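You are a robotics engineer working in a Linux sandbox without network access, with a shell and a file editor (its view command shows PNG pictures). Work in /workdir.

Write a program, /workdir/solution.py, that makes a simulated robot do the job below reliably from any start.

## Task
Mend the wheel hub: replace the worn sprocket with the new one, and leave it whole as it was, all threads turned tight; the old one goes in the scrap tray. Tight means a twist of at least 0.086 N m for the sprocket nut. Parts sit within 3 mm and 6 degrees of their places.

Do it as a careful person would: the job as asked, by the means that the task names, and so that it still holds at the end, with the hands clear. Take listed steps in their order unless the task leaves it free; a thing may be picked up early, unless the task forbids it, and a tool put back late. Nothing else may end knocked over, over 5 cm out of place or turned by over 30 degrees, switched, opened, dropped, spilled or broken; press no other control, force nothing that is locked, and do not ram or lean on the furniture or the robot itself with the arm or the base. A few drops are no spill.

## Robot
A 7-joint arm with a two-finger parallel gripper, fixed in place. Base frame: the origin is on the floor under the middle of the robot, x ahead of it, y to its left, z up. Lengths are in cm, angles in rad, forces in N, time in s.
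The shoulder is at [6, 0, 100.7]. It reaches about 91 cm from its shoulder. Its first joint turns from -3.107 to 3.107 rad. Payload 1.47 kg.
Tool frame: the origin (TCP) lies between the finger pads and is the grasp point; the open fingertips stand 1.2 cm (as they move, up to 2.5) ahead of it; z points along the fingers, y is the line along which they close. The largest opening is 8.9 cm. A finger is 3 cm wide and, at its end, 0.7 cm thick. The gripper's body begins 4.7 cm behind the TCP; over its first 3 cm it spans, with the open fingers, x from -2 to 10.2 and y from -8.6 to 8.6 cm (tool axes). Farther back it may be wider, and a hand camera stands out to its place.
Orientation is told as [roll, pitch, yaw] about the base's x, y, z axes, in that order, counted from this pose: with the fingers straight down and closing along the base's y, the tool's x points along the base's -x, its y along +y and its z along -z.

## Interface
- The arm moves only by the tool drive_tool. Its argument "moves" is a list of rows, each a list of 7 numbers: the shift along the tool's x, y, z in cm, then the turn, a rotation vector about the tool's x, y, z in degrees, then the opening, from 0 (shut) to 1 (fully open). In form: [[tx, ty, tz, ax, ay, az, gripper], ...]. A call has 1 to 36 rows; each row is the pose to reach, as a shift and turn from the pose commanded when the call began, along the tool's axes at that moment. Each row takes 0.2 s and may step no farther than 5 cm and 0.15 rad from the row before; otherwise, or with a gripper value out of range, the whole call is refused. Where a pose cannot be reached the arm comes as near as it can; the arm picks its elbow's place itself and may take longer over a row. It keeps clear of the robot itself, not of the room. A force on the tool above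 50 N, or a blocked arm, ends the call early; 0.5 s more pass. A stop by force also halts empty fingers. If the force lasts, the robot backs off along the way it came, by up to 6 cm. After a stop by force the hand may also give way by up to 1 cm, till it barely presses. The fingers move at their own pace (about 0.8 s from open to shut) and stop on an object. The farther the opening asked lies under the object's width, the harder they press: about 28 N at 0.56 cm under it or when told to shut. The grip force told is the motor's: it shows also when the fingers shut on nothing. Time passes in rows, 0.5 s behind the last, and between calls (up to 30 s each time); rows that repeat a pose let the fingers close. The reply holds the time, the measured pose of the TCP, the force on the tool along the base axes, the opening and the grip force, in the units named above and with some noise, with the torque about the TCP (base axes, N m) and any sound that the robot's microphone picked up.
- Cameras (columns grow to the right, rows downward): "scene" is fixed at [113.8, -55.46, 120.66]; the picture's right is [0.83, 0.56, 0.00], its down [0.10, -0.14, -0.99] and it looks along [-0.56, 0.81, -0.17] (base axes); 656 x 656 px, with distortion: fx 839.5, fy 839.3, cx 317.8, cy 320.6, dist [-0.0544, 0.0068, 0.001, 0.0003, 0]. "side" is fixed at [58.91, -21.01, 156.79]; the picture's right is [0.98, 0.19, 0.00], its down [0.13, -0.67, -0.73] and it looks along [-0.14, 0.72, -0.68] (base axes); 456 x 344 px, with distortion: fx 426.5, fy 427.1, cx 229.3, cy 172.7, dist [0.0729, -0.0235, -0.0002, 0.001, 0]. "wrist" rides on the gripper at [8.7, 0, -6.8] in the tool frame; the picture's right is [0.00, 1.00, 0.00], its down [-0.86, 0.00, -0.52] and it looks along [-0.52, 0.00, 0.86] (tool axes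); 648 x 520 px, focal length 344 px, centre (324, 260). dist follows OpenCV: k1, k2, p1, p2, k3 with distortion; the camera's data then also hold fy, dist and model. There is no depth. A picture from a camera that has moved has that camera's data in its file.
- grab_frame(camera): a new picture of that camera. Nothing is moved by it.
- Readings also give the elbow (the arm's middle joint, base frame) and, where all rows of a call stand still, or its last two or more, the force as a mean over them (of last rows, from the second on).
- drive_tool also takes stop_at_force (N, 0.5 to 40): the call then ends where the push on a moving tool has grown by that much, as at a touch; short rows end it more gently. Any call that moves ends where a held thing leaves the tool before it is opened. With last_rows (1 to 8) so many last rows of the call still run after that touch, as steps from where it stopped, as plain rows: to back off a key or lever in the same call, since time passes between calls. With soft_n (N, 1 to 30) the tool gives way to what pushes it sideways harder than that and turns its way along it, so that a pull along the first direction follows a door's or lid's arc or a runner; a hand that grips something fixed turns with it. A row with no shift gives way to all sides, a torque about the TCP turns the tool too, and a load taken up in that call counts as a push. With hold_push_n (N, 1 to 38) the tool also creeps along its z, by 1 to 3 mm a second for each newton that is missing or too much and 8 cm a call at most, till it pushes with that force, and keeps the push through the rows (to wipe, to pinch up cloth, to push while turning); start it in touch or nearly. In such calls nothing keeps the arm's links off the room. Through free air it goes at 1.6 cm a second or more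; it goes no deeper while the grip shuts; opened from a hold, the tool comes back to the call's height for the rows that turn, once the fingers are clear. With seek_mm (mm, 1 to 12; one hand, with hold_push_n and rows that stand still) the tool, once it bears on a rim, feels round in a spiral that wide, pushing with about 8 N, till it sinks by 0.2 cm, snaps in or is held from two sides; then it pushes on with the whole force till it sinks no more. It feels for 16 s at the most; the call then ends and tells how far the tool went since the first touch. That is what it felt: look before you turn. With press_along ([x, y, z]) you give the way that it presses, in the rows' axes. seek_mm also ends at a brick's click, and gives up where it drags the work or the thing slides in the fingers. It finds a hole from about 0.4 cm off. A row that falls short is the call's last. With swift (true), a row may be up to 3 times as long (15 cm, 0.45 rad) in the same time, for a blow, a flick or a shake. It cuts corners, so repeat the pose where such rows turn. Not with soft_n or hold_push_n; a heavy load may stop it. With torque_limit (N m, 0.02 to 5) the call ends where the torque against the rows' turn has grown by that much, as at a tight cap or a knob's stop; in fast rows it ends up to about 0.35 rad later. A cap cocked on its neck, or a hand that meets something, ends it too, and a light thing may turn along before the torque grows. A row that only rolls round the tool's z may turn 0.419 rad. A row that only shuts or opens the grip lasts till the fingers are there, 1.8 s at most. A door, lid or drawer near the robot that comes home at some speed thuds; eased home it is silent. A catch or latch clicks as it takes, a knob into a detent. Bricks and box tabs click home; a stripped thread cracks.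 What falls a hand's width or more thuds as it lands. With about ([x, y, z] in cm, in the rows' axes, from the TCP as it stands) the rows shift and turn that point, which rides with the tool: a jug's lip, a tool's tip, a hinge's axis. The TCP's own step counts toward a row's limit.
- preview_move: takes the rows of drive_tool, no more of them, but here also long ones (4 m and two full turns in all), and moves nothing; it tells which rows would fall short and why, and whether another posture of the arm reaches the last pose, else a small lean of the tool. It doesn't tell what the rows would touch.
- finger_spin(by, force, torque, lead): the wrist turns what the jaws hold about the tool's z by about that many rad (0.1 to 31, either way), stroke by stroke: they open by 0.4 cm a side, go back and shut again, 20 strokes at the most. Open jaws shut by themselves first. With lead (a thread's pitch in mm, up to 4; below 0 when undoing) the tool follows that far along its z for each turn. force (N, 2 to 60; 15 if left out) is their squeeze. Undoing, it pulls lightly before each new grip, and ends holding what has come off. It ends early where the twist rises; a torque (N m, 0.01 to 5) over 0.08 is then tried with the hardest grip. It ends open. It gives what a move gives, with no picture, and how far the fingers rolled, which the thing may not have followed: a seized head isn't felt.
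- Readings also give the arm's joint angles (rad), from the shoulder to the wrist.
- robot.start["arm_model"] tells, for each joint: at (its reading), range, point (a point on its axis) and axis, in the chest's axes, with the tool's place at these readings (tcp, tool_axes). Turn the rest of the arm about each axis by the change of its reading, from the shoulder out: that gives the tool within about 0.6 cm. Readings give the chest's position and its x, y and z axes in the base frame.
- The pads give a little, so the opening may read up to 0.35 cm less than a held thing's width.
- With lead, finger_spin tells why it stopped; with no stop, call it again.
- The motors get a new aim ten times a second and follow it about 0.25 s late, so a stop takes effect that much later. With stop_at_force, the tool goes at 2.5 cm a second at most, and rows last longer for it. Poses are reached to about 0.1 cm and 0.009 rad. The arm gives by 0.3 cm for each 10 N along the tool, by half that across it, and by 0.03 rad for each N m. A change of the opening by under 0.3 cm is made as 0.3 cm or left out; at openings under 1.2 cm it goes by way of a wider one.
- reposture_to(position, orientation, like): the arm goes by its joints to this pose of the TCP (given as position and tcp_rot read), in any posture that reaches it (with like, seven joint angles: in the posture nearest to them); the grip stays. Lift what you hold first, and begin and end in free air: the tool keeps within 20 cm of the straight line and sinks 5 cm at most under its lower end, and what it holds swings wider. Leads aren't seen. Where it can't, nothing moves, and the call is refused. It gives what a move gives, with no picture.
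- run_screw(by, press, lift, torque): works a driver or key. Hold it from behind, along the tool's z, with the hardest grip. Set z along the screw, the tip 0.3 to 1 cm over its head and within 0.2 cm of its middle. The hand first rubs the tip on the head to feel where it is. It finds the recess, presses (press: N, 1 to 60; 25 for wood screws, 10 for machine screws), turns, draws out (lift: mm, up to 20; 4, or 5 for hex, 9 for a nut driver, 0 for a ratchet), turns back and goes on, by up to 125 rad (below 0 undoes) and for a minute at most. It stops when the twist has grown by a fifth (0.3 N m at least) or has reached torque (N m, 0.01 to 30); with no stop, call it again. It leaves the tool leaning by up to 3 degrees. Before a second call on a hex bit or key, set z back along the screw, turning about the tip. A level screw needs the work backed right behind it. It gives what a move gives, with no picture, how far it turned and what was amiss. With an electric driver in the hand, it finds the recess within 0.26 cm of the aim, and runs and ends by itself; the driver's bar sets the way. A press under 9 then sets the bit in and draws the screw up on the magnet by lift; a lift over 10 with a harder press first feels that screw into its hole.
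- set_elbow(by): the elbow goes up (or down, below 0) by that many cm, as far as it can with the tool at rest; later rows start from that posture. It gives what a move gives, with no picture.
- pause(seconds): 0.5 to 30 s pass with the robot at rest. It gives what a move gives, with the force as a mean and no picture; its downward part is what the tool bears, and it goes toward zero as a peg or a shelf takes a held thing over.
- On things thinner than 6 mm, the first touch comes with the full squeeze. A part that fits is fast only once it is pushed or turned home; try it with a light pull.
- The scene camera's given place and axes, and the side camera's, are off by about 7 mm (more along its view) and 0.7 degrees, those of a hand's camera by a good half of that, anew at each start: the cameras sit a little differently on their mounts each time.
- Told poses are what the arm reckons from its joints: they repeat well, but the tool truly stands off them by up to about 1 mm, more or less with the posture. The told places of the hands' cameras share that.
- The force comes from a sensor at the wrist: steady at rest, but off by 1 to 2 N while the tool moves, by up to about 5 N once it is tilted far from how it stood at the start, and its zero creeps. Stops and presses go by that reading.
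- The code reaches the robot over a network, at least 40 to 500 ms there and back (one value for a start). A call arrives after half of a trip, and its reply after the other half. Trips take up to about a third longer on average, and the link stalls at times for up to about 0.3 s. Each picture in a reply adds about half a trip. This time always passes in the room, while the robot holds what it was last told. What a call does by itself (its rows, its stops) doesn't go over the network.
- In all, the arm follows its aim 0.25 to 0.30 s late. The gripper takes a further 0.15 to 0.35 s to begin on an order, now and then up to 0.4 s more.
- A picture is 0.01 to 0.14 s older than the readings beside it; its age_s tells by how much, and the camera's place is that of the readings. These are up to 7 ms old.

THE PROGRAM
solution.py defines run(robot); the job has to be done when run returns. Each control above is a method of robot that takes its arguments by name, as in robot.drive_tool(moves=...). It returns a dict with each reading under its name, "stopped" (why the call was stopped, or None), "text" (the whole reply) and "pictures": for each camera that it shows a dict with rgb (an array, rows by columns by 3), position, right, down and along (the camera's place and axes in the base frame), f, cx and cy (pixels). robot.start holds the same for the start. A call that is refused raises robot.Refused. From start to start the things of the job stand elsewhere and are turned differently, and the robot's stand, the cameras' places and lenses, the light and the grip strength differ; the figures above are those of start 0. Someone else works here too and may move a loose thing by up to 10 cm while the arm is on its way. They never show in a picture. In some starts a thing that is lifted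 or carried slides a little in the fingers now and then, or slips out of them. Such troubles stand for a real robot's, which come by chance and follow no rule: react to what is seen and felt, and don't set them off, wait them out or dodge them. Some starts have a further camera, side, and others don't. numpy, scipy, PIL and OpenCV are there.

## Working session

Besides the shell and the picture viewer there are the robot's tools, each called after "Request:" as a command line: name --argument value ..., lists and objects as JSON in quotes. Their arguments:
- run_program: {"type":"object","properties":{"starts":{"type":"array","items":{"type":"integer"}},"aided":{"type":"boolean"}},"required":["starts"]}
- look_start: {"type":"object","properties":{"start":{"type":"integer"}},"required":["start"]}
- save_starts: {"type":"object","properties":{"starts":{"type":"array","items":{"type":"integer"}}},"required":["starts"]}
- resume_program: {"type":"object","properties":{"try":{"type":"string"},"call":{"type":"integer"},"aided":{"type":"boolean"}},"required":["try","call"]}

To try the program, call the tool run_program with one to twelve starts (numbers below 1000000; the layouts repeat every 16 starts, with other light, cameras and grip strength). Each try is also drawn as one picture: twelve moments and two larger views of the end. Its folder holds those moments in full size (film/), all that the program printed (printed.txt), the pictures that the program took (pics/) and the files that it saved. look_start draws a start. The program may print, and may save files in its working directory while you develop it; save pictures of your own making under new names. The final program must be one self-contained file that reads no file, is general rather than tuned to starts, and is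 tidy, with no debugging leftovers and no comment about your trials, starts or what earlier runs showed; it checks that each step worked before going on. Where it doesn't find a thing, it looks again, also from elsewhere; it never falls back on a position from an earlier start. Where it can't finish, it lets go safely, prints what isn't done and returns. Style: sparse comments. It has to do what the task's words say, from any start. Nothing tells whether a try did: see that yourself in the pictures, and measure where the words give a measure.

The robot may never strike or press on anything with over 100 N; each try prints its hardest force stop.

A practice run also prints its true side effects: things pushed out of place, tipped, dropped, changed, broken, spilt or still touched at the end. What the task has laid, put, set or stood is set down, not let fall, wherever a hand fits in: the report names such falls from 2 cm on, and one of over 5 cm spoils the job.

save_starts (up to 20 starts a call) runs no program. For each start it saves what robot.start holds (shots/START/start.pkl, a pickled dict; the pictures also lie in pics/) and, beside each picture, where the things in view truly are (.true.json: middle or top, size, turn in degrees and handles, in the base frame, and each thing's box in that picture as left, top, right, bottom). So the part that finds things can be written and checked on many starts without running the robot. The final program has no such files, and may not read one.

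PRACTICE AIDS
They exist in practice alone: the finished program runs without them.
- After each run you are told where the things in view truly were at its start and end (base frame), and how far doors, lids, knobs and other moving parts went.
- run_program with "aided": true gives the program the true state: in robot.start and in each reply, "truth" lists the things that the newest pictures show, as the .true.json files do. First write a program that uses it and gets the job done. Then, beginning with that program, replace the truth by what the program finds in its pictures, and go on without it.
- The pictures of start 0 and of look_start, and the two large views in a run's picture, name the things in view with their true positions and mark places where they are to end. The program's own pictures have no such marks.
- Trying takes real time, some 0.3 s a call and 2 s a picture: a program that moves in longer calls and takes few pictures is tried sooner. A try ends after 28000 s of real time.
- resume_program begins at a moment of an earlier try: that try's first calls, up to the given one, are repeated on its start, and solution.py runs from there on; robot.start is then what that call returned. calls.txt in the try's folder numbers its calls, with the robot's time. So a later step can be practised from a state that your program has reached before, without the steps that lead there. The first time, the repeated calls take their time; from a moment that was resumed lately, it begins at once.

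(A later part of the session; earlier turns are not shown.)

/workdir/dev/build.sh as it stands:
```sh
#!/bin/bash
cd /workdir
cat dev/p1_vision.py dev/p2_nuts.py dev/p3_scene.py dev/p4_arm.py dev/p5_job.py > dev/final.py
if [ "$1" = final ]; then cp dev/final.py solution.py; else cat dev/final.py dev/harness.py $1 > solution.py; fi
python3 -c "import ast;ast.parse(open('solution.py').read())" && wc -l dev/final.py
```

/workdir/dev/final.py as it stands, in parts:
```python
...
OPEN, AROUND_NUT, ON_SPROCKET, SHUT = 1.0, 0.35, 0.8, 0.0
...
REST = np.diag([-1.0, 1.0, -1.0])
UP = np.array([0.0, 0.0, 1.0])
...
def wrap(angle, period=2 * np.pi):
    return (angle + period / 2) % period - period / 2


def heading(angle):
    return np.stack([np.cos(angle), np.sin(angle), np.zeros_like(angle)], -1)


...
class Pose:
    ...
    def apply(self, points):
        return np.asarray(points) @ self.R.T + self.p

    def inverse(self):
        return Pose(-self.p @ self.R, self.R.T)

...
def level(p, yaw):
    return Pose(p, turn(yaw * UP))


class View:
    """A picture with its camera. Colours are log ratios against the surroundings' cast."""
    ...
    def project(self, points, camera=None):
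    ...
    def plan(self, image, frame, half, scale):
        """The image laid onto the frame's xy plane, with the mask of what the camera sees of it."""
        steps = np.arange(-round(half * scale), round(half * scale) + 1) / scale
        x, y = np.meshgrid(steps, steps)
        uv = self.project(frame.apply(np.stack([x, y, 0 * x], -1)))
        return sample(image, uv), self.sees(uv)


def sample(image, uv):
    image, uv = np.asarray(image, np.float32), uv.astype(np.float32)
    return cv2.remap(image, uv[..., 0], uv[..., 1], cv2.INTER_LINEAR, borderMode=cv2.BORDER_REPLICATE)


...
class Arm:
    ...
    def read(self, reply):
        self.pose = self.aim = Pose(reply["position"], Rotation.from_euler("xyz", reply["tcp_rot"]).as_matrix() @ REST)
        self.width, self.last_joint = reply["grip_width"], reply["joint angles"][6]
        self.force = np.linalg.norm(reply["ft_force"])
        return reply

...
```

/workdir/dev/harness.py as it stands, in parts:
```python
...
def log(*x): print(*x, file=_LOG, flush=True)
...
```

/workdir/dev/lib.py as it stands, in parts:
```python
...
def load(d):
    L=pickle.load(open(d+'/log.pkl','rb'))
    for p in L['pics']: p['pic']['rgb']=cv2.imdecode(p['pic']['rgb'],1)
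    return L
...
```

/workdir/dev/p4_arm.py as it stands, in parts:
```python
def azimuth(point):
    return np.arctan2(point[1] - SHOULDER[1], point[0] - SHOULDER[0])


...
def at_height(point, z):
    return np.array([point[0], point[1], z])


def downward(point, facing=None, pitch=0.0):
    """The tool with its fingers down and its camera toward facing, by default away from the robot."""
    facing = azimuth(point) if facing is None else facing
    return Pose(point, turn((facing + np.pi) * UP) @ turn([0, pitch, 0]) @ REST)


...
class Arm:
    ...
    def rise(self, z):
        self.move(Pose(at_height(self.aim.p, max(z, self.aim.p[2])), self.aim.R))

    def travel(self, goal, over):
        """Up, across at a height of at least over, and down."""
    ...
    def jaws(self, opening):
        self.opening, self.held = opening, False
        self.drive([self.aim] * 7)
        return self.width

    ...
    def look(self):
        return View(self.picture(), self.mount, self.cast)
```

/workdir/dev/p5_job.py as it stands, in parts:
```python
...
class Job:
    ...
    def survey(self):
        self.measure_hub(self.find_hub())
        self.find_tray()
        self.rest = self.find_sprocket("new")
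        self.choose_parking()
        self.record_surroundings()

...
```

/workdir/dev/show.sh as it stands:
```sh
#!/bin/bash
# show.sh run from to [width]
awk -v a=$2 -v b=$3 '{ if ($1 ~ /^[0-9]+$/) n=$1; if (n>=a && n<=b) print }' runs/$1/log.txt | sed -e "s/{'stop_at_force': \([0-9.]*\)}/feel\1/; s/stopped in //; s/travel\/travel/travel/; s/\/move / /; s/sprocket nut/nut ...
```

```bash
cd /workdir && grep -n "DROP\|LOST" runs/027_start325/log.txt | cut -c1-120; dev/show.sh 027_start325 92 118 215 | sed 's/ Tz=[-0-9.]*//'; tail -1 runs/027_start325/log.txt | cut -c1-300
```

```text
122:DROP 1 still [55.3  20.09 95.33] r 9.5
170:LOST 1 68 [-0.1  0.3  0.5  1.8 -0.2  1.2  0.7]
  92 travel/reach t=479.7 p=[56.34, 21.01, 99.02] r=[0.005, 0.002, -1.995] F=[0.0, -0.6, -0.1] w=8.87 j7=-0.602    
  93 PIC#25 f/examine/look_at/look
         match_nut (0.23, Pose([57.495 21.628 93.855], yaw 42.6, tilt 103.1))
     == examine (3, [56.315 21.01  93.03 ], view) -> (0.23, Pose([57.495 21.628 93.855], yaw 42.6, tilt 103.1))
  94 travel/reach t=482.7 p=[54.22, 10.18, 101.9] r=[-0.003, 0.001, -2.934] F=[0.2, -0.1, 0.0] w=8.87 j7=0.023    
  95 PIC#26 f/find_nut/leads/look
         new_specks ([56.393 10.678 81.549], [52.893 21.378 81.549], [46.893 31.878 81.549], [40.993 25.978 81.549])
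  96 travel/reach t=486.0 p=[52.86, 21.38, 95.34] r=[0.004, -0.002, 2.222] F=[0.2, -0.1, -0.2] w=8.87 j7=1.433    
  97 travel/reach t=487.1 p=[52.85, 21.36, 93.32] r=[0.002, -0.001, 2.223] F=[0.2, -0.2, 0.0] w=8.87 j7=1.442    
  98 PIC#27 f/examine/look_at/look
  99 travel/rise t=488.2 p=[52.92, 21.37, 95.39] r=[-0.002, 0.0, 2.224] F=[0.0, -0.3, -0.1] w=8.87 j7=1.429    
 100 travel/reach t=490.6 p=[52.91, 21.37, 95.32] r=[0.0, 0.002, -3.014] F=[-0.1, -0.1, -0.1] w=8.87 j7=0.414    
 101 travel/reach t=491.6 p=[52.86, 21.39, 93.32] r=[0.0, 0.002, -3.016] F=[-0.1, -0.2, -0.1] w=8.87 j7=0.429    
 102 PIC#28 f/examine/look_at/look
 103 travel/rise t=492.8 p=[52.87, 21.39, 95.33] r=[0.0, 0.002, -3.016] F=[0.2, -0.2, -0.1] w=8.87 j7=0.414    
 104 travel/reach t=496.8 p=[52.88, 21.34, 95.3] r=[0.004, 0.001, -0.913] F=[0.2, -0.1, -0.2] w=8.87 j7=-1.62    
 105 travel/reach t=497.8 p=[52.85, 21.36, 93.32] r=[-0.004, 0.003, -0.923] F=[0.0, -0.1, 0.0] w=8.87 j7=-1.59    
 106 PIC#29 f/examine/look_at/look
         match_nut (0.61, Pose([53.172 21.111 81.284], yaw -152.1, tilt 180.0))
     == examine (3, [52.893 21.378 81.549], view) -> (0.61, Pose([53.172 21.111 81.284], yaw -152.1, tilt 180.0))
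     == find_nut (3, ()) -> Pose([53.172 21.111 81.284], yaw -152.1, tilt 180.0)
 107 travel/rise t=500.4 p=[52.87, 21.38, 95.39] r=[0.002, 0.002, -0.923] F=[0.1, -0.2, 0.0] w=3.16 j7=-1.613    
 108 travel/reach t=503.4 p=[54.21, 20.56, 95.38] r=[-0.079, -0.021, -2.375] F=[0.0, -0.2, 0.1] w=3.16 j7=-0.255    
 109 travel/reach t=506.2 p=[55.48, 19.7, 95.33] r=[0.006, -0.147, 2.581] F=[-0.1, -0.2, 0.1] w=3.16 j7=0.974    
 110 travel/reach t=507.2 p=[55.44, 19.68, 92.44] r=[-0.004, -0.15, 2.585] F=[0.0, 0.2, 0.0] w=3.16 j7=0.967    
 111 take_nut/f/grip_nut t=510.3 p=[54.71, 20.07, 87.39] r=[0.001, -0.15, 2.585] F=[-0.8, 0.9, -5.6] w=3.16 j7=0.984 feel4   STOP row 12: TOUCH
 112 take_nut/f/grip_nut/jaws t=512.3 p=[54.77, 20.06, 87.46] r=[0.002, -0.147, 2.585] F=[-1.74, -0.36, -7.62] w=3.09 j7=0.986    
 113 take_nut/f/grip_nut t=513.8 p=[54.68, 19.93, 87.55] r=[0.052, -0.148, 2.566] F=[3.2, 2.2, -10.7] w=3.2 j7=1.026   {'stops so far': '1, the hardest at 60 N'} STOP row 5: the force on the tool passed its
     == grip_nut (Pose([53.172 21.111 81.284], yaw -152.1, tilt 180.0), Pose([54.285 20.414 83.511], yaw -32.1, tilt 171.4)) -> None
     == parked_nut (3) -> None
 114 travel/rise t=514.8 p=[54.37, 19.78, 88.28] r=[0.079, -0.155, 2.552] F=[0.7, 1.2, 0.8] w=7.28 j7=1.042   {'stops so far': '2, the hardest at 60 N'} STOP row 3: the force on the tool passed its limit at 
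 115 travel/reach t=516.4 p=[55.34, 17.53, 89.86] r=[0.045, -0.091, 2.918] F=[1.6, -2.2, 0.1] w=8.87 j7=0.689   {'stops so far': '3, the hardest at 60 N'} STOP row 6: the force on the tool passed its limit 
 116 travel/reach/shift t=517.8 p=[55.19, 17.63, 91.83] r=[0.038, -0.103, 2.932] F=[0.0, -0.3, -0.4] w=8.87 j7=0.66   {'stops so far': '3, the hardest at 60 N'} 
     !! find_nut (3,) Stuck("something is in the arm's way")
     !! take_nut (3,) Stuck("something is in the arm's way")
LOST 1 68 [-0.1  0.3  0.5  1.8 -0.2  1.2  0.7]
 117 travel/rise t=519.0 p=[55.23, 17.62, 95.29] r=[0.037, -0.099, 2.932] F=[-0.1, -0.3, -0.2] w=8.87 j7=0.646   {'stops so far': '3, the hardest at 60 N'} 
 118 travel/reach t=520.6 p=[56.28, 10.51, 95.34] r=[0.0, -0.003, -2.931] F=[0.0, -0.1, -0.2] w=8.87 j7=0.07   {'stops so far': '3, the hardest at 60 N'} 
wall 656.2218024730682 cpu 8.027642446 hub Pose([47.693 25.778 89.849], yaw 45.2, tilt 0.0) parking [array([48.303,  8.289, 80.049]), array([52.443,  8.935, 80.049]), array([56.31 , 10.547, 80.049]), array([59.684, 13.032, 80.049])]
```

```bash
cd /workdir && for s in 321 322 327 329; do echo "--- $s hub $(tail -1 runs/027_start$s/log.txt | sed 's/.*hub Pose(//; s/, yaw.*//')"; awk '/^DROP/{buf=""} {buf=buf"\n"$0} /^LOST/{print buf}' runs/027_start$s/log.txt | grep "DROP\|LOST\|== \(find_nut\|grip_nut\|park_nut\|examine\)\|TRUTH.*nut\|new_specks\|passed its" | sed -e 's/sprocket nut/nut/g; s/== //; s/^ *//; s/Pose(//g; s/  */ /g; s/, view) ->.*(0\./ s0./' | cut -c1-135 | head -32; done
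```

```text
--- 321 hub [ 47.035 -20.528  89.844]
DROP 1 move [ 33.76 -35.18 95.31] r 19.8
TRUTH nut [75.1, -55.5, 80.8] y143.0 t103
examine (0, [ 32.865 -33.51 93. ] s0.14, [ 33.198 -34.106 93.825], yaw 175.5, tilt 103.1))
new_specks ([ 39.235 -36.128 81.544], [51.435 -6.828 81.544])
examine (0, [ 50.003 -17.42 89.644] s0.29, [ 49.544 -17.347 89.914], yaw -39.5, tilt 103.1))
new_specks ([ 39.235 -36.228 81.544])
new_specks ([ 39.335 -35.528 81.544], [ 39.535 -14.828 81.544], [ 39.935 -34.128 81.544], [ 47.935 -14.928 81.544])
examine (0, [ 44.001 -17.63 89.644] s0.24, [ 43.821 -17.48 89.729], yaw -157.1, tilt 103.1))
examine (0, [ 39.935 -34.128 81.544] s0.18, [ 38.588 -35.2 80.369], yaw -72.9, tilt 103.1))
new_specks ()
new_specks ([ 43.135 -25.628 81.544])
new_specks ([ 39.235 -35.428 81.544], [ 39.335 -33.928 81.544])
LOST 1 94 [-0.4 -0.4 -0. 2.5 -0. 0.6 0. ]
--- 322 hub [ 46.969 -10.46   89.798]
DROP 1 pitch [ 44.12 -27.14 86.06] r 16.9
TRUTH nut [43.7, -23.7, 80.8] y97.0 t103
examine (3, [ 42.991 -27.88 83.979] s0.16, [ 42.788 -28.128 83.464], yaw -107.4, tilt 103.1))
new_specks ([ 41.669 -27.06 81.498], [ 43.869 -24.36 81.498], [51.269 -5.36 81.498], [42.869 -5.36 81.498], [ 43.769 -22.86 81.498])
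examine (3, [ 43.869 -24.36 81.498] s0.44, [ 43.698 -23.92 80.578], yaw 175.0, tilt 103.1))
find_nut (3, ()) -> [ 43.698 -23.92 80.578], yaw 175.0, tilt 103.1)
grip_nut ([ 43.698 -23.92 80.578], yaw 175.0, tilt 103.1), [ 44.146 -23.959 82.358], yaw -5.0, tilt 180.0)) -> None
examine (3, [ 43.663 -23.955 80.578] s0.44, [ 43.698 -23.91 80.593], yaw 173.9, tilt 103.1))
find_nut (3, ([ 44.146 -23.959 82.358], yaw -5.0, tilt 180.0))) -> [ 43.698 -23.91 80.593], yaw 173.9, tilt 103.1)
grip_nut ([ 43.698 -23.91 80.593], yaw 173.9, tilt 103.1), [ 43.433 -24.274 82.373], yaw -126.1, tilt 180.0)) -> [-0.47 0.024 1.918]
park_nut (3, 0.00, -2.09) -> None
TRUTH nut [45.7, -28.0, 80.8] y38.0 t103
examine (3, [ 45.406 -28.02 80.498] s0.39, [ 45.714 -27.969 80.713], yaw 119.0, tilt 103.1))
find_nut (3, ()) -> [ 45.714 -27.969 80.713], yaw 119.0, tilt 103.1)
grip_nut ([ 45.714 -27.969 80.713], yaw 119.0, tilt 103.1), [ 45.932 -28.363 82.493], yaw -61.0, tilt 180.0)) -> [-0.44 0.053 1.848]
park_nut (3, 1.08, 0.00) -> None
TRUTH nut [44.4, -28.4, 80.5] y81.0 t0
grip_nut ([ 44.421 -28.355 80.498], yaw -8.9, tilt 0.0), [ 44.421 -28.355 82.778], yaw -8.9, tilt 180.0)) -> [-0.027 -0.013 2.342]
park_nut (3) -> None
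grip_nut ([ 45.466 -27.915 80.498], yaw 25.5, tilt 0.0), [ 45.466 -27.915 82.778], yaw -34.5, tilt 180.0)) -> [ 0.008 -0.027 2.252]
TRUTH nut [45.4, -28.0, 80.5] y55.0 t0
TRUTH nut [47.4, -28.1, 80.8] y-85.0 t103
new_specks ([ 41.669 -27.06 81.498], [ 47.169 -28.56 81.498], [51.269 -5.36 81.498], [42.869 -5.36 81.498], [ 47.269 -27.06 81.498])
examine (3, [ 47.169 -28.56 81.498] s0.40, [ 47.366 -28.116 80.698], yaw -0.0, tilt 103.1))
find_nut (3, ()) -> [ 47.366 -28.116 80.698], yaw -0.0, tilt 103.1)
grip_nut ([ 47.366 -28.116 80.698], yaw -0.0, tilt 103.1), [ 46.916 -28.116 82.478], yaw 180.0, tilt 180.0)) -> [-0.448 -0.025 1.845]
TRUTH nut [51.9, -27.9, 80.8] y-99.0 t103
new_specks ([ 51.369 -28.16 81.498], [ 41.669 -27.16 81.498], [51.269 -5.36 81.498], [42.869 -5.36 81.498], [ 52.169 -26.86 81.498])
examine (3, [ 51.369 -28.16 81.498] s0.41, [ 51.963 -27.82 80.778], yaw -17.4, tilt 103.1))
find_nut (3, ()) -> [ 51.963 -27.82 80.778], yaw -17.4, tilt 103.1)
grip_nut ([ 51.963 -27.82 80.778], yaw -17.4, tilt 103.1), [ 51.533 -27.685 82.558], yaw 162.6, tilt 180.0)) -> [-0.447 -0.049 1.833]
TRUTH nut [45.9, -17.7, 81.3] y44.0 t180
--- 327 hub [54.772 25.859 89.917]
DROP 2 pitch [53.13 9.03 91.48] r 16.9
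TRUTH nut [50.5, 10.0, 80.8] y149.0 t103
examine (0, [54.383 10.23 89.299] s0.18, [54.506 10.23 89.504], yaw 40.5, tilt 103.1))
new_specks ([50.972 10.459 81.617], [59.572 20.259 81.617], [42.772 32.259 81.617], [49.672 11.259 81.617])
examine (0, [50.972 10.459 81.617] s0.34, [50.486 10.07 80.832], yaw 149.0, tilt 103.1))
examine (0, [59.572 20.259 81.617] s0.53, [59.449 20.542 81.482], yaw 21.1, tilt 0.0))
find_nut (0, ()) -> [59.449 20.542 81.482], yaw 21.1, tilt 0.0)
188 travel/travel/reach/move t=671.6 p=[60.49, 20.23, 92.44] r=[-0.009, -0.007, 2.466] F=[-1.8, 0.1, 3.2] Tz=-0.01 w=3.16 j7=0.944 {'st
LOST 2 109 [ 0.6 0.4 -0.3 1.6 0.1 1.1 0.9]
--- 329 hub [ 47.029 -10.463  89.82 ]
DROP 1 pitch [ 43.04 -27.9 90.74] r 17.9
TRUTH nut [39.6, -14.1, 81.6] y153.0 t103
examine (2, [ 42.446 -27.882 88.596] s0.09, [ 42.034 -27.606 87.421], yaw -135.0, tilt 180.0))
new_specks ([ 39.129 -24.463 81.52 ], [ 39.529 -13.863 81.52 ], [42.329 -5.363 81.52 ], [ 39.129 -26.063 81.52 ])
examine (2, [ 39.129 -24.463 81.52 ] s0.23, [ 38.667 -25.089 80.345], yaw -83.5, tilt 103.1))
examine (2, [ 39.529 -13.863 81.52 ] s0.38, [ 39.737 -14.042 81.61 ], yaw -26.9, tilt 103.1))
examine (2, [ 44.035 -13.014 89.62 ] s0.27, [ 44.002 -13.2 89.98 ], yaw -173.5, tilt 103.1))
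new_specks ([ 39.229 -26.363 81.52 ])
new_specks ([ 39.529 -23.463 81.52 ], [ 39.529 -25.063 81.52 ], [38.729 -5.463 81.52 ], [ 38.829 -13.963 81.52 ])
examine (2, [ 39.529 -23.463 81.52 ] s0.28, [ 38.86 -24.283 80.345], yaw 179.0, tilt 103.1))
examine (2, [43.738 -7.497 89.62 ] s0.24, [44.077 -7.643 90.23 ], yaw -132.0, tilt 103.1))
new_specks ([ 39.229 -14.063 81.52 ])
new_specks ()
new_specks ()
find_nut (2, ()) -> [ 39.737 -14.042 81.61 ], yaw -26.9, tilt 103.1)
grip_nut ([ 39.737 -14.042 81.61 ], yaw -26.9, tilt 103.1), [ 39.056 -14.486 83.586], yaw -146.9, tilt 171.4)) -> None
new_specks ([ 39.129 -24.563 81.52 ], [ 39.529 -13.963 81.52 ], [ 39.229 -26.063 81.52 ], [42.329 -5.363 81.52 ])
examine (2, [ 39.129 -24.563 81.52 ] s0.26, [ 38.638 -25.163 80.345], yaw -78.0, tilt 103.1))
examine (2, [ 39.529 -13.963 81.52 ] s0.38, [ 39.722 -14.056 81.625], yaw -26.9, tilt 103.1))
examine (2, [ 44.028 -13.011 89.62 ] s0.27, [ 44.17 -13.265 90.415], yaw -72.0, tilt 103.1))
new_specks ([ 39.229 -26.363 81.52 ])
new_specks ([ 39.429 -25.363 81.52 ], [ 39.529 -23.563 81.52 ], [ 38.829 -13.963 81.52 ], [38.729 -5.563 81.52 ])
examine (2, [ 39.529 -23.563 81.52 ] s0.26, [ 38.829 -24.305 80.345], yaw -179.0, tilt 103.1))
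examine (2, [43.75 -7.55 89.62] s0.25, [44.09 -7.672 90.215], yaw -131.9, tilt 103.1))
new_specks ([ 39.229 -14.063 81.52 ])
new_specks ([ 43.429 -16.263 81.52 ])
new_specks ()
find_nut (2, ([ 39.056 -14.486 83.586], yaw -146.9, tilt 171.4))) -> [ 39.722 -14.056 81.625], yaw -26.9, tilt 103.1)
grip_nut ([ 39.722 -14.056 81.625], yaw -26.9, tilt 103.1), [ 39.041 -14.5 83.601], yaw -146.9, tilt 171.4)) -> None
new_specks ([ 39.129 -24.463 81.52 ], [ 39.529 -13.863 81.52 ], [ 39.129 -26.063 81.52 ], [42.329 -5.363 81.52 ])
examine (2, [ 39.129 -24.463 81.52 ] s0.23, [ 38.714 -24.414 80.345], yaw -175.0, tilt 103.1))
examine (2, [ 39.529 -13.863 81.52 ] s0.38, [ 39.744 -14.033 81.58 ], yaw -27.0, tilt 103.1))
```

```bash
cd /workdir && grep -n "DROP\|Slipped\|left the tool\|TRUTH.*nut\|RECOV\|LOST" runs/027_start327/log.txt | sed -e 's/sprocket nut/nut/g; s/  */ /g' | cut -c1-150 | head -14; grep "PIC#" runs/027_start327/log.txt | tail -22 | awk '{printf "%s ", $2}'; python3 - <<'E'
import pickle, cv2, numpy as np
ims=[]
for run,idx,pt in (('027_start325',(26,27,29),(53.2,21.2,81.3)),('027_start327',None,(59.4,20.5,81.3))):
    d=pickle.load(open(f'/workdir/runs/{run}/log.pkl','rb'))
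    if idx is None:
        # pictures in which the point is seen from the lowest elevation
        sc=[]
        for i,p in enumerate(d['pics']):
            e=np.array(p['pic']['position'])-pt; q=np.array([np.dot(-e,p['pic'][k]) for k in ('right','down','along')])
            u=q[:2]/q[2]*344+[324,260]
            out=(np.array(pt[:2])-d['hub'][0][:2]); out/=np.linalg.norm(out)
            if q[2]>0 and 60<u[0]<590 and 60<u[1]<330 and i>22: sc.append((-(e[:2]@out)/e[2],i))
        idx=[i for _,i in sorted(sc)[:3]]
    for i in idx:
        p=d['pics'][i]['pic']; e=np.array(p['position'])-pt; q=np.array([np.dot(-e,p[k]) for k in ('right','down','along')]); u=(q[:2]/q[2]*344+[324,260]).astype(int)
        im=cv2.copyMakeBorder(cv2.imdecode(p['rgb'],1)[:,:,::-1],120,120,120,120,0)
        ims.append(cv2.resize(im[u[1]:u[1]+240,u[0]:u[0]+240],(480,480),interpolation=cv2.INTER_CUBIC))
cv2.imwrite('/tmp/m.png',np.vstack([np.hstack(ims[:3]),np.hstack(ims[3:])]))
E
```

```text
4: TRUTH new sprocket [49.1, 50.6, 81.5] y0.0 t0; nut [58.9, 25.8, 90.3] y-45.0 t0; nut [54.8, 29.9, 90.3] y-45.0 t0; nut [50.7, 25.8, 90.3] y-45.0 t0
82: TRUTH nut [58.3, 8.6, 80.5] y159.0 t0
106: TRUTH nut [54.1, 8.3, 80.5] y160.0 t0
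112: TRUTH nut [57.0, 3.4, 80.5] y159.0 t0
125:DROP 1 pitch [54.56 7.62 90.3 ] r 18.2
132: TRUTH nut [59.4, 20.5, 81.3] y-66.0 t0
183: TRUTH nut [54.2, 8.3, 80.5] y160.0 t0
186:RECOVERED 1 88 [ 0.2 0.2 -0.1 2.1 0. 0.9 -0. ]
206:DROP 2 pitch [53.13 9.03 91.48] r 16.9
213: TRUTH nut [50.5, 10.0, 80.8] y149.0 t103
272:LOST 2 109 [ 0.6 0.4 -0.3 1.6 0.1 1.1 0.9]
363: 258 gather_nut/f/take_nut/move t=794.7 p=[50.88, 9.82, 91.69] r=[-0.002, 0.0, 2.585] F=[0.3, -0.3, 0.5] Tz=-0.01 w=0.0 j7=0.773 {'heard': 'thud'}
364: !! take_nut (1,) Slipped('a part has slipped out of the fingers')
372: TRUTH nut [66.4, 14.1, 80.8] y64.0 t103
PIC#61 PIC#62 PIC#63 PIC#64 PIC#65 PIC#66 PIC#67 PIC#68 PIC#69 PIC#70 PIC#71 PIC#72 PIC#73 PIC#74 PIC#75 PIC#76 PIC#77 PIC#78 PIC#79 PIC#80 PIC#81 PIC#82 
```

View /tmp/m.png

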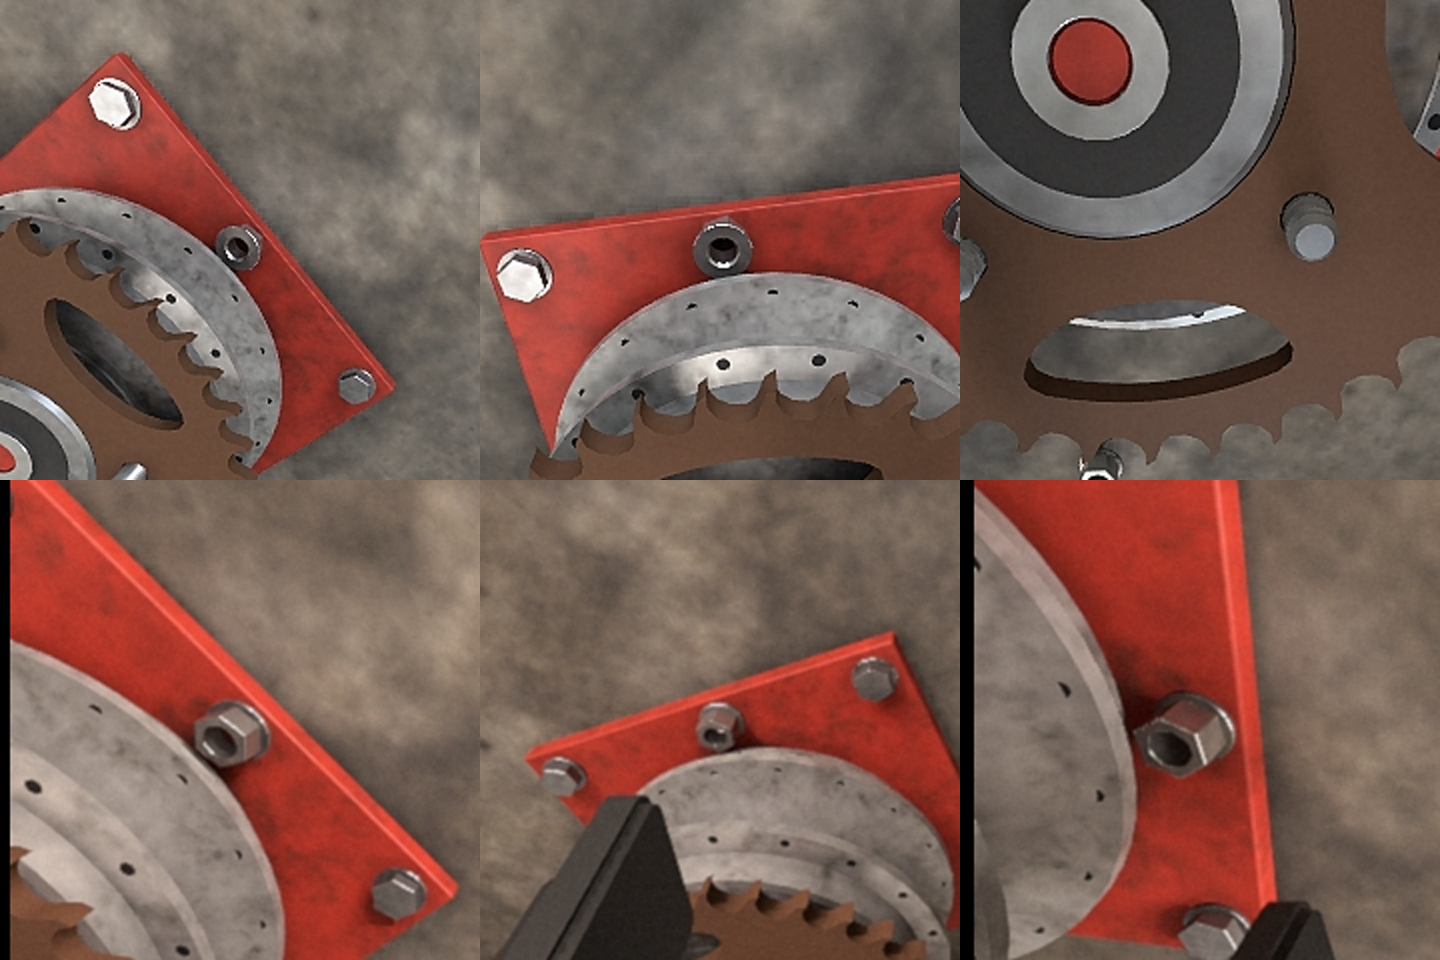

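```bash
cd /workdir && cat > dev/x_side.py <<'E'

def _exp(robot):
    job = Job(robot); arm = job.arm
    job.survey()
    out = np.arctan2(*(job.parking[1] - job.hub.p)[1::-1])
    out = job.hub.yaw + np.round(wrap(out - job.hub.yaw) / (np.pi / 2)) * np.pi / 2
    for r, h, pitch in ((15, 8.0, -0.7), (14, 11, -0.9), (15, 9.5, -1.0)):
        job.travel(downward(at_height(job.hub.p + r * heading(out), job.bench + h + 2), out, pitch))
        arm.look()
    # the hand against the fixed cameras
    for opening in (AROUND_NUT, 0.17):
        for cam in robot.start['pictures']:
            if cam != 'scene': continue
            eye = np.array(robot.start['pictures'][cam]['position']); 
            toward = np.arctan2(*(eye - job.hub.p)[1::-1])
            for f in (np.pi / 2, 0):
                arm.opening = opening
                f = toward + f; f = f if abs(wrap(f - azimuth(job.hub.p))) < 2.6 else f + np.pi
                job.travel(downward(job.hub.p + 16 * UP, f)); arm.jaws(opening)
                robot.grab_frame(camera=cam)
    arm.rise(job.top + 16)
_run = _exp
E
dev/build.sh dev/x_side.py
```

```text
1261 dev/final.py
```

Request:
run_program --starts '[311]' --aided true

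```text
start 311: the program ran to its end; ended at 84 s after 59 calls; force stops 0; side effects: none; picture: runs/028_start311/film.png
truly, at the start (base frame, cm): new sprocket middle [49.1, 50.6, 81.5], turned 0.0 degrees; sprocket nut middle [58.9, 25.8, 90.3], turned -45.0 degrees; sprocket nut middle [54.8, 29.9, 90.3], turned -45.0 degrees; sprocket nut middle [50.7, 25.8, 90.3], turned -45.0 degrees; sprocket nut middle [54.8, 21.7, 90.3], turned -45.0 degrees; worn sprocket middle [54.8, 25.8, 89.5], turned -45.0 degrees; scrap tray top [35.0, 36.4, 80.4], turned -45.0 degrees; scrap tray middle [35.0, 36.4, 81.5], turned -45.0 degrees
truly, at the end (base frame, cm): new sprocket middle [49.1, 50.6, 81.5], turned 0.0 degrees; sprocket nut middle [58.9, 25.8, 90.3], turned -45.0 degrees; sprocket nut middle [54.8, 29.9, 90.3], turned -45.0 degrees; sprocket nut middle [50.7, 25.8, 90.3], turned -45.0 degrees; sprocket nut middle [54.8, 21.7, 90.3], turned -45.0 degrees; worn sprocket middle [54.8, 25.8, 89.5], turned -45.0 degrees; scrap tray top [35.0, 36.4, 80.4], turned -45.0 degrees; scrap tray middle [35.0, 36.4, 81.5], turned -45.0 degrees; sprocket rest middle [49.1, 50.6, 80.6], turned -45.0 degrees; wheel hub leaflet middle [77.6, 56.9, 93.3], turned -52.0 degrees
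```

```bash
cd /workdir && grep "PIC#" runs/028_start311/log.txt | tail -8 | cut -c1-60; cat > dev/t_side.py <<'E'
import pickle, cv2, numpy as np, sys
exec(open('/workdir/dev/final.py').read())
d=pickle.load(open('/workdir/runs/028_start311/log.pkl','rb'))
hub=Pose(*d['hub']); pics=d['pics']
def view(i,mount): 
    p=dict(pics[i]['pic']); p['rgb']=cv2.imdecode(p['rgb'],1); return View(p,mount)
n=len(pics); ims=[]
for i in (n-7,n-5):
    v=view(i,d['mount']); e=v.camera.p-hub.p; print('camera',np.round(e,1), np.hypot(*e[:2]))
    a=np.arctan2(e[1],e[0]); side=heading(np.array(a+np.pi/2))
    S=36; xs=np.arange(-10*S,10*S)/S; zs=np.arange(2*S,-12*S,-1)/S
    X,Z=np.meshgrid(xs,zs); P=hub.p+X[...,None]*side+Z[...,None]*UP
    im=sample(v.rgb,v.project(P)).astype(np.uint8)[:,:,::-1].copy()
    for x in range(-10,11): cv2.line(im,((x+10)*S,0),((x+10)*S,6 if x%5 else 14),(0,255,255),1)
    for z in range(-11,2): cv2.line(im,(0,(2-z)*S),(10,(2-z)*S),(0,255,255),1); cv2.putText(im,str(z),(12,(2-z)*S+4),0,0.4,(0,255,255))
    ims.append(im)
cv2.imwrite('/tmp/m.png',np.hstack(ims))
E
python3 dev/t_side.py
```

```text
  36 PIC#16 survey/record_surroundings/look
  39 PIC#17 look
  41 PIC#18 look
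  45 PIC#19 look
  49 PIC#20 
  52 PIC#21 
  55 PIC#22 
  58 PIC#23 
camera [ 18.5 -18.2   0.4] 25.928417859885194
camera [ 18.8 -17.8   0. ] 25.836141935452908
```

View /tmp/m.png

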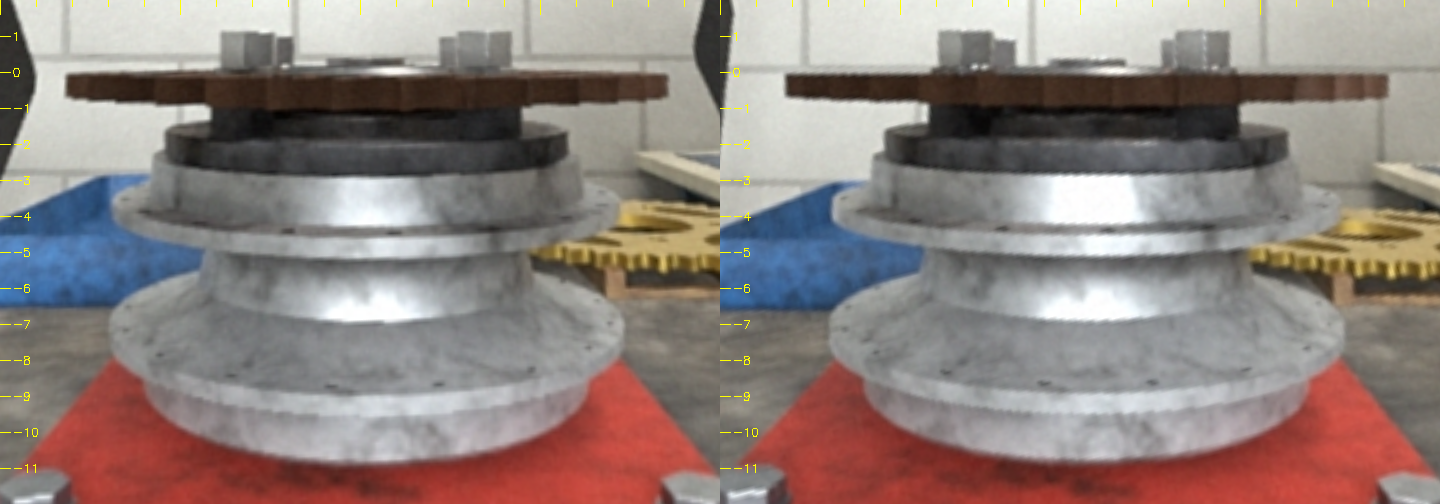

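```bash
cd /workdir && cat > dev/t_hand.py <<'E'
import pickle, cv2, numpy as np, sys
exec(open('/workdir/dev/final.py').read())
d=pickle.load(open('/workdir/runs/028_start311/log.pkl','rb'))
hub=Pose(*d['hub']); pics=d['pics']
def view(i,mount): 
    p=dict(pics[i]['pic']); p['rgb']=cv2.imdecode(p['rgb'],1); return View(p,mount)
ims=[]; S=22
for i,axis in ((20,0),(21,1)):
    v=view(i,np.zeros(6)); l=pics[i]['last']; T=Pose(l['position'],Rotation.from_euler('xyz',l['tcp_rot']).as_matrix()@REST)
    print(np.round(T.inverse().apply(v.camera.p)))
    xs=np.arange(-11*S,11*S)/S; zs=np.arange(-20*S,4*S)/S
    X,Z=np.meshgrid(xs,zs); P=np.stack([X*(axis==0),X*(axis==1),Z],-1)
    im=np.clip(255*(sample(v.rgb,v.project(T.apply(P)))/255)**0.6,0,255).astype(np.uint8)[:,:,::-1].copy()
    for x in range(-10,11,2):
        for z in range(-20,4,2): cv2.circle(im,((x+11)*S,(z+20)*S),1,(0,0,255) if x==0 or z==0 else (0,255,255),-1)
    ims.append(im)
n=24*S
best=None
for i in range(1,17):
    v=view(i,d['mount']); im,seen=v.plan(v.rgb,hub*level([0,0,-9.0],0),12,S); red=((im[...,0]>1.8*im[...,1])&(im[...,0]>100)&seen).sum()
    if best is None or red>best[0]: best=(red,im)
im=best[1][:n,:n].astype(np.uint8)[:,:,::-1].copy()
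for x in range(-10,11,2):
    for y in range(-10,11,2): cv2.circle(im,((x+12)*S,(y+12)*S),1,(0,255,255),-1)
cv2.imwrite('/tmp/m.png',np.hstack(ims+[im]))
E
python3 dev/t_hand.py
```

```text
[  0.  47. -53.]
[ 47.   0. -53.]
```

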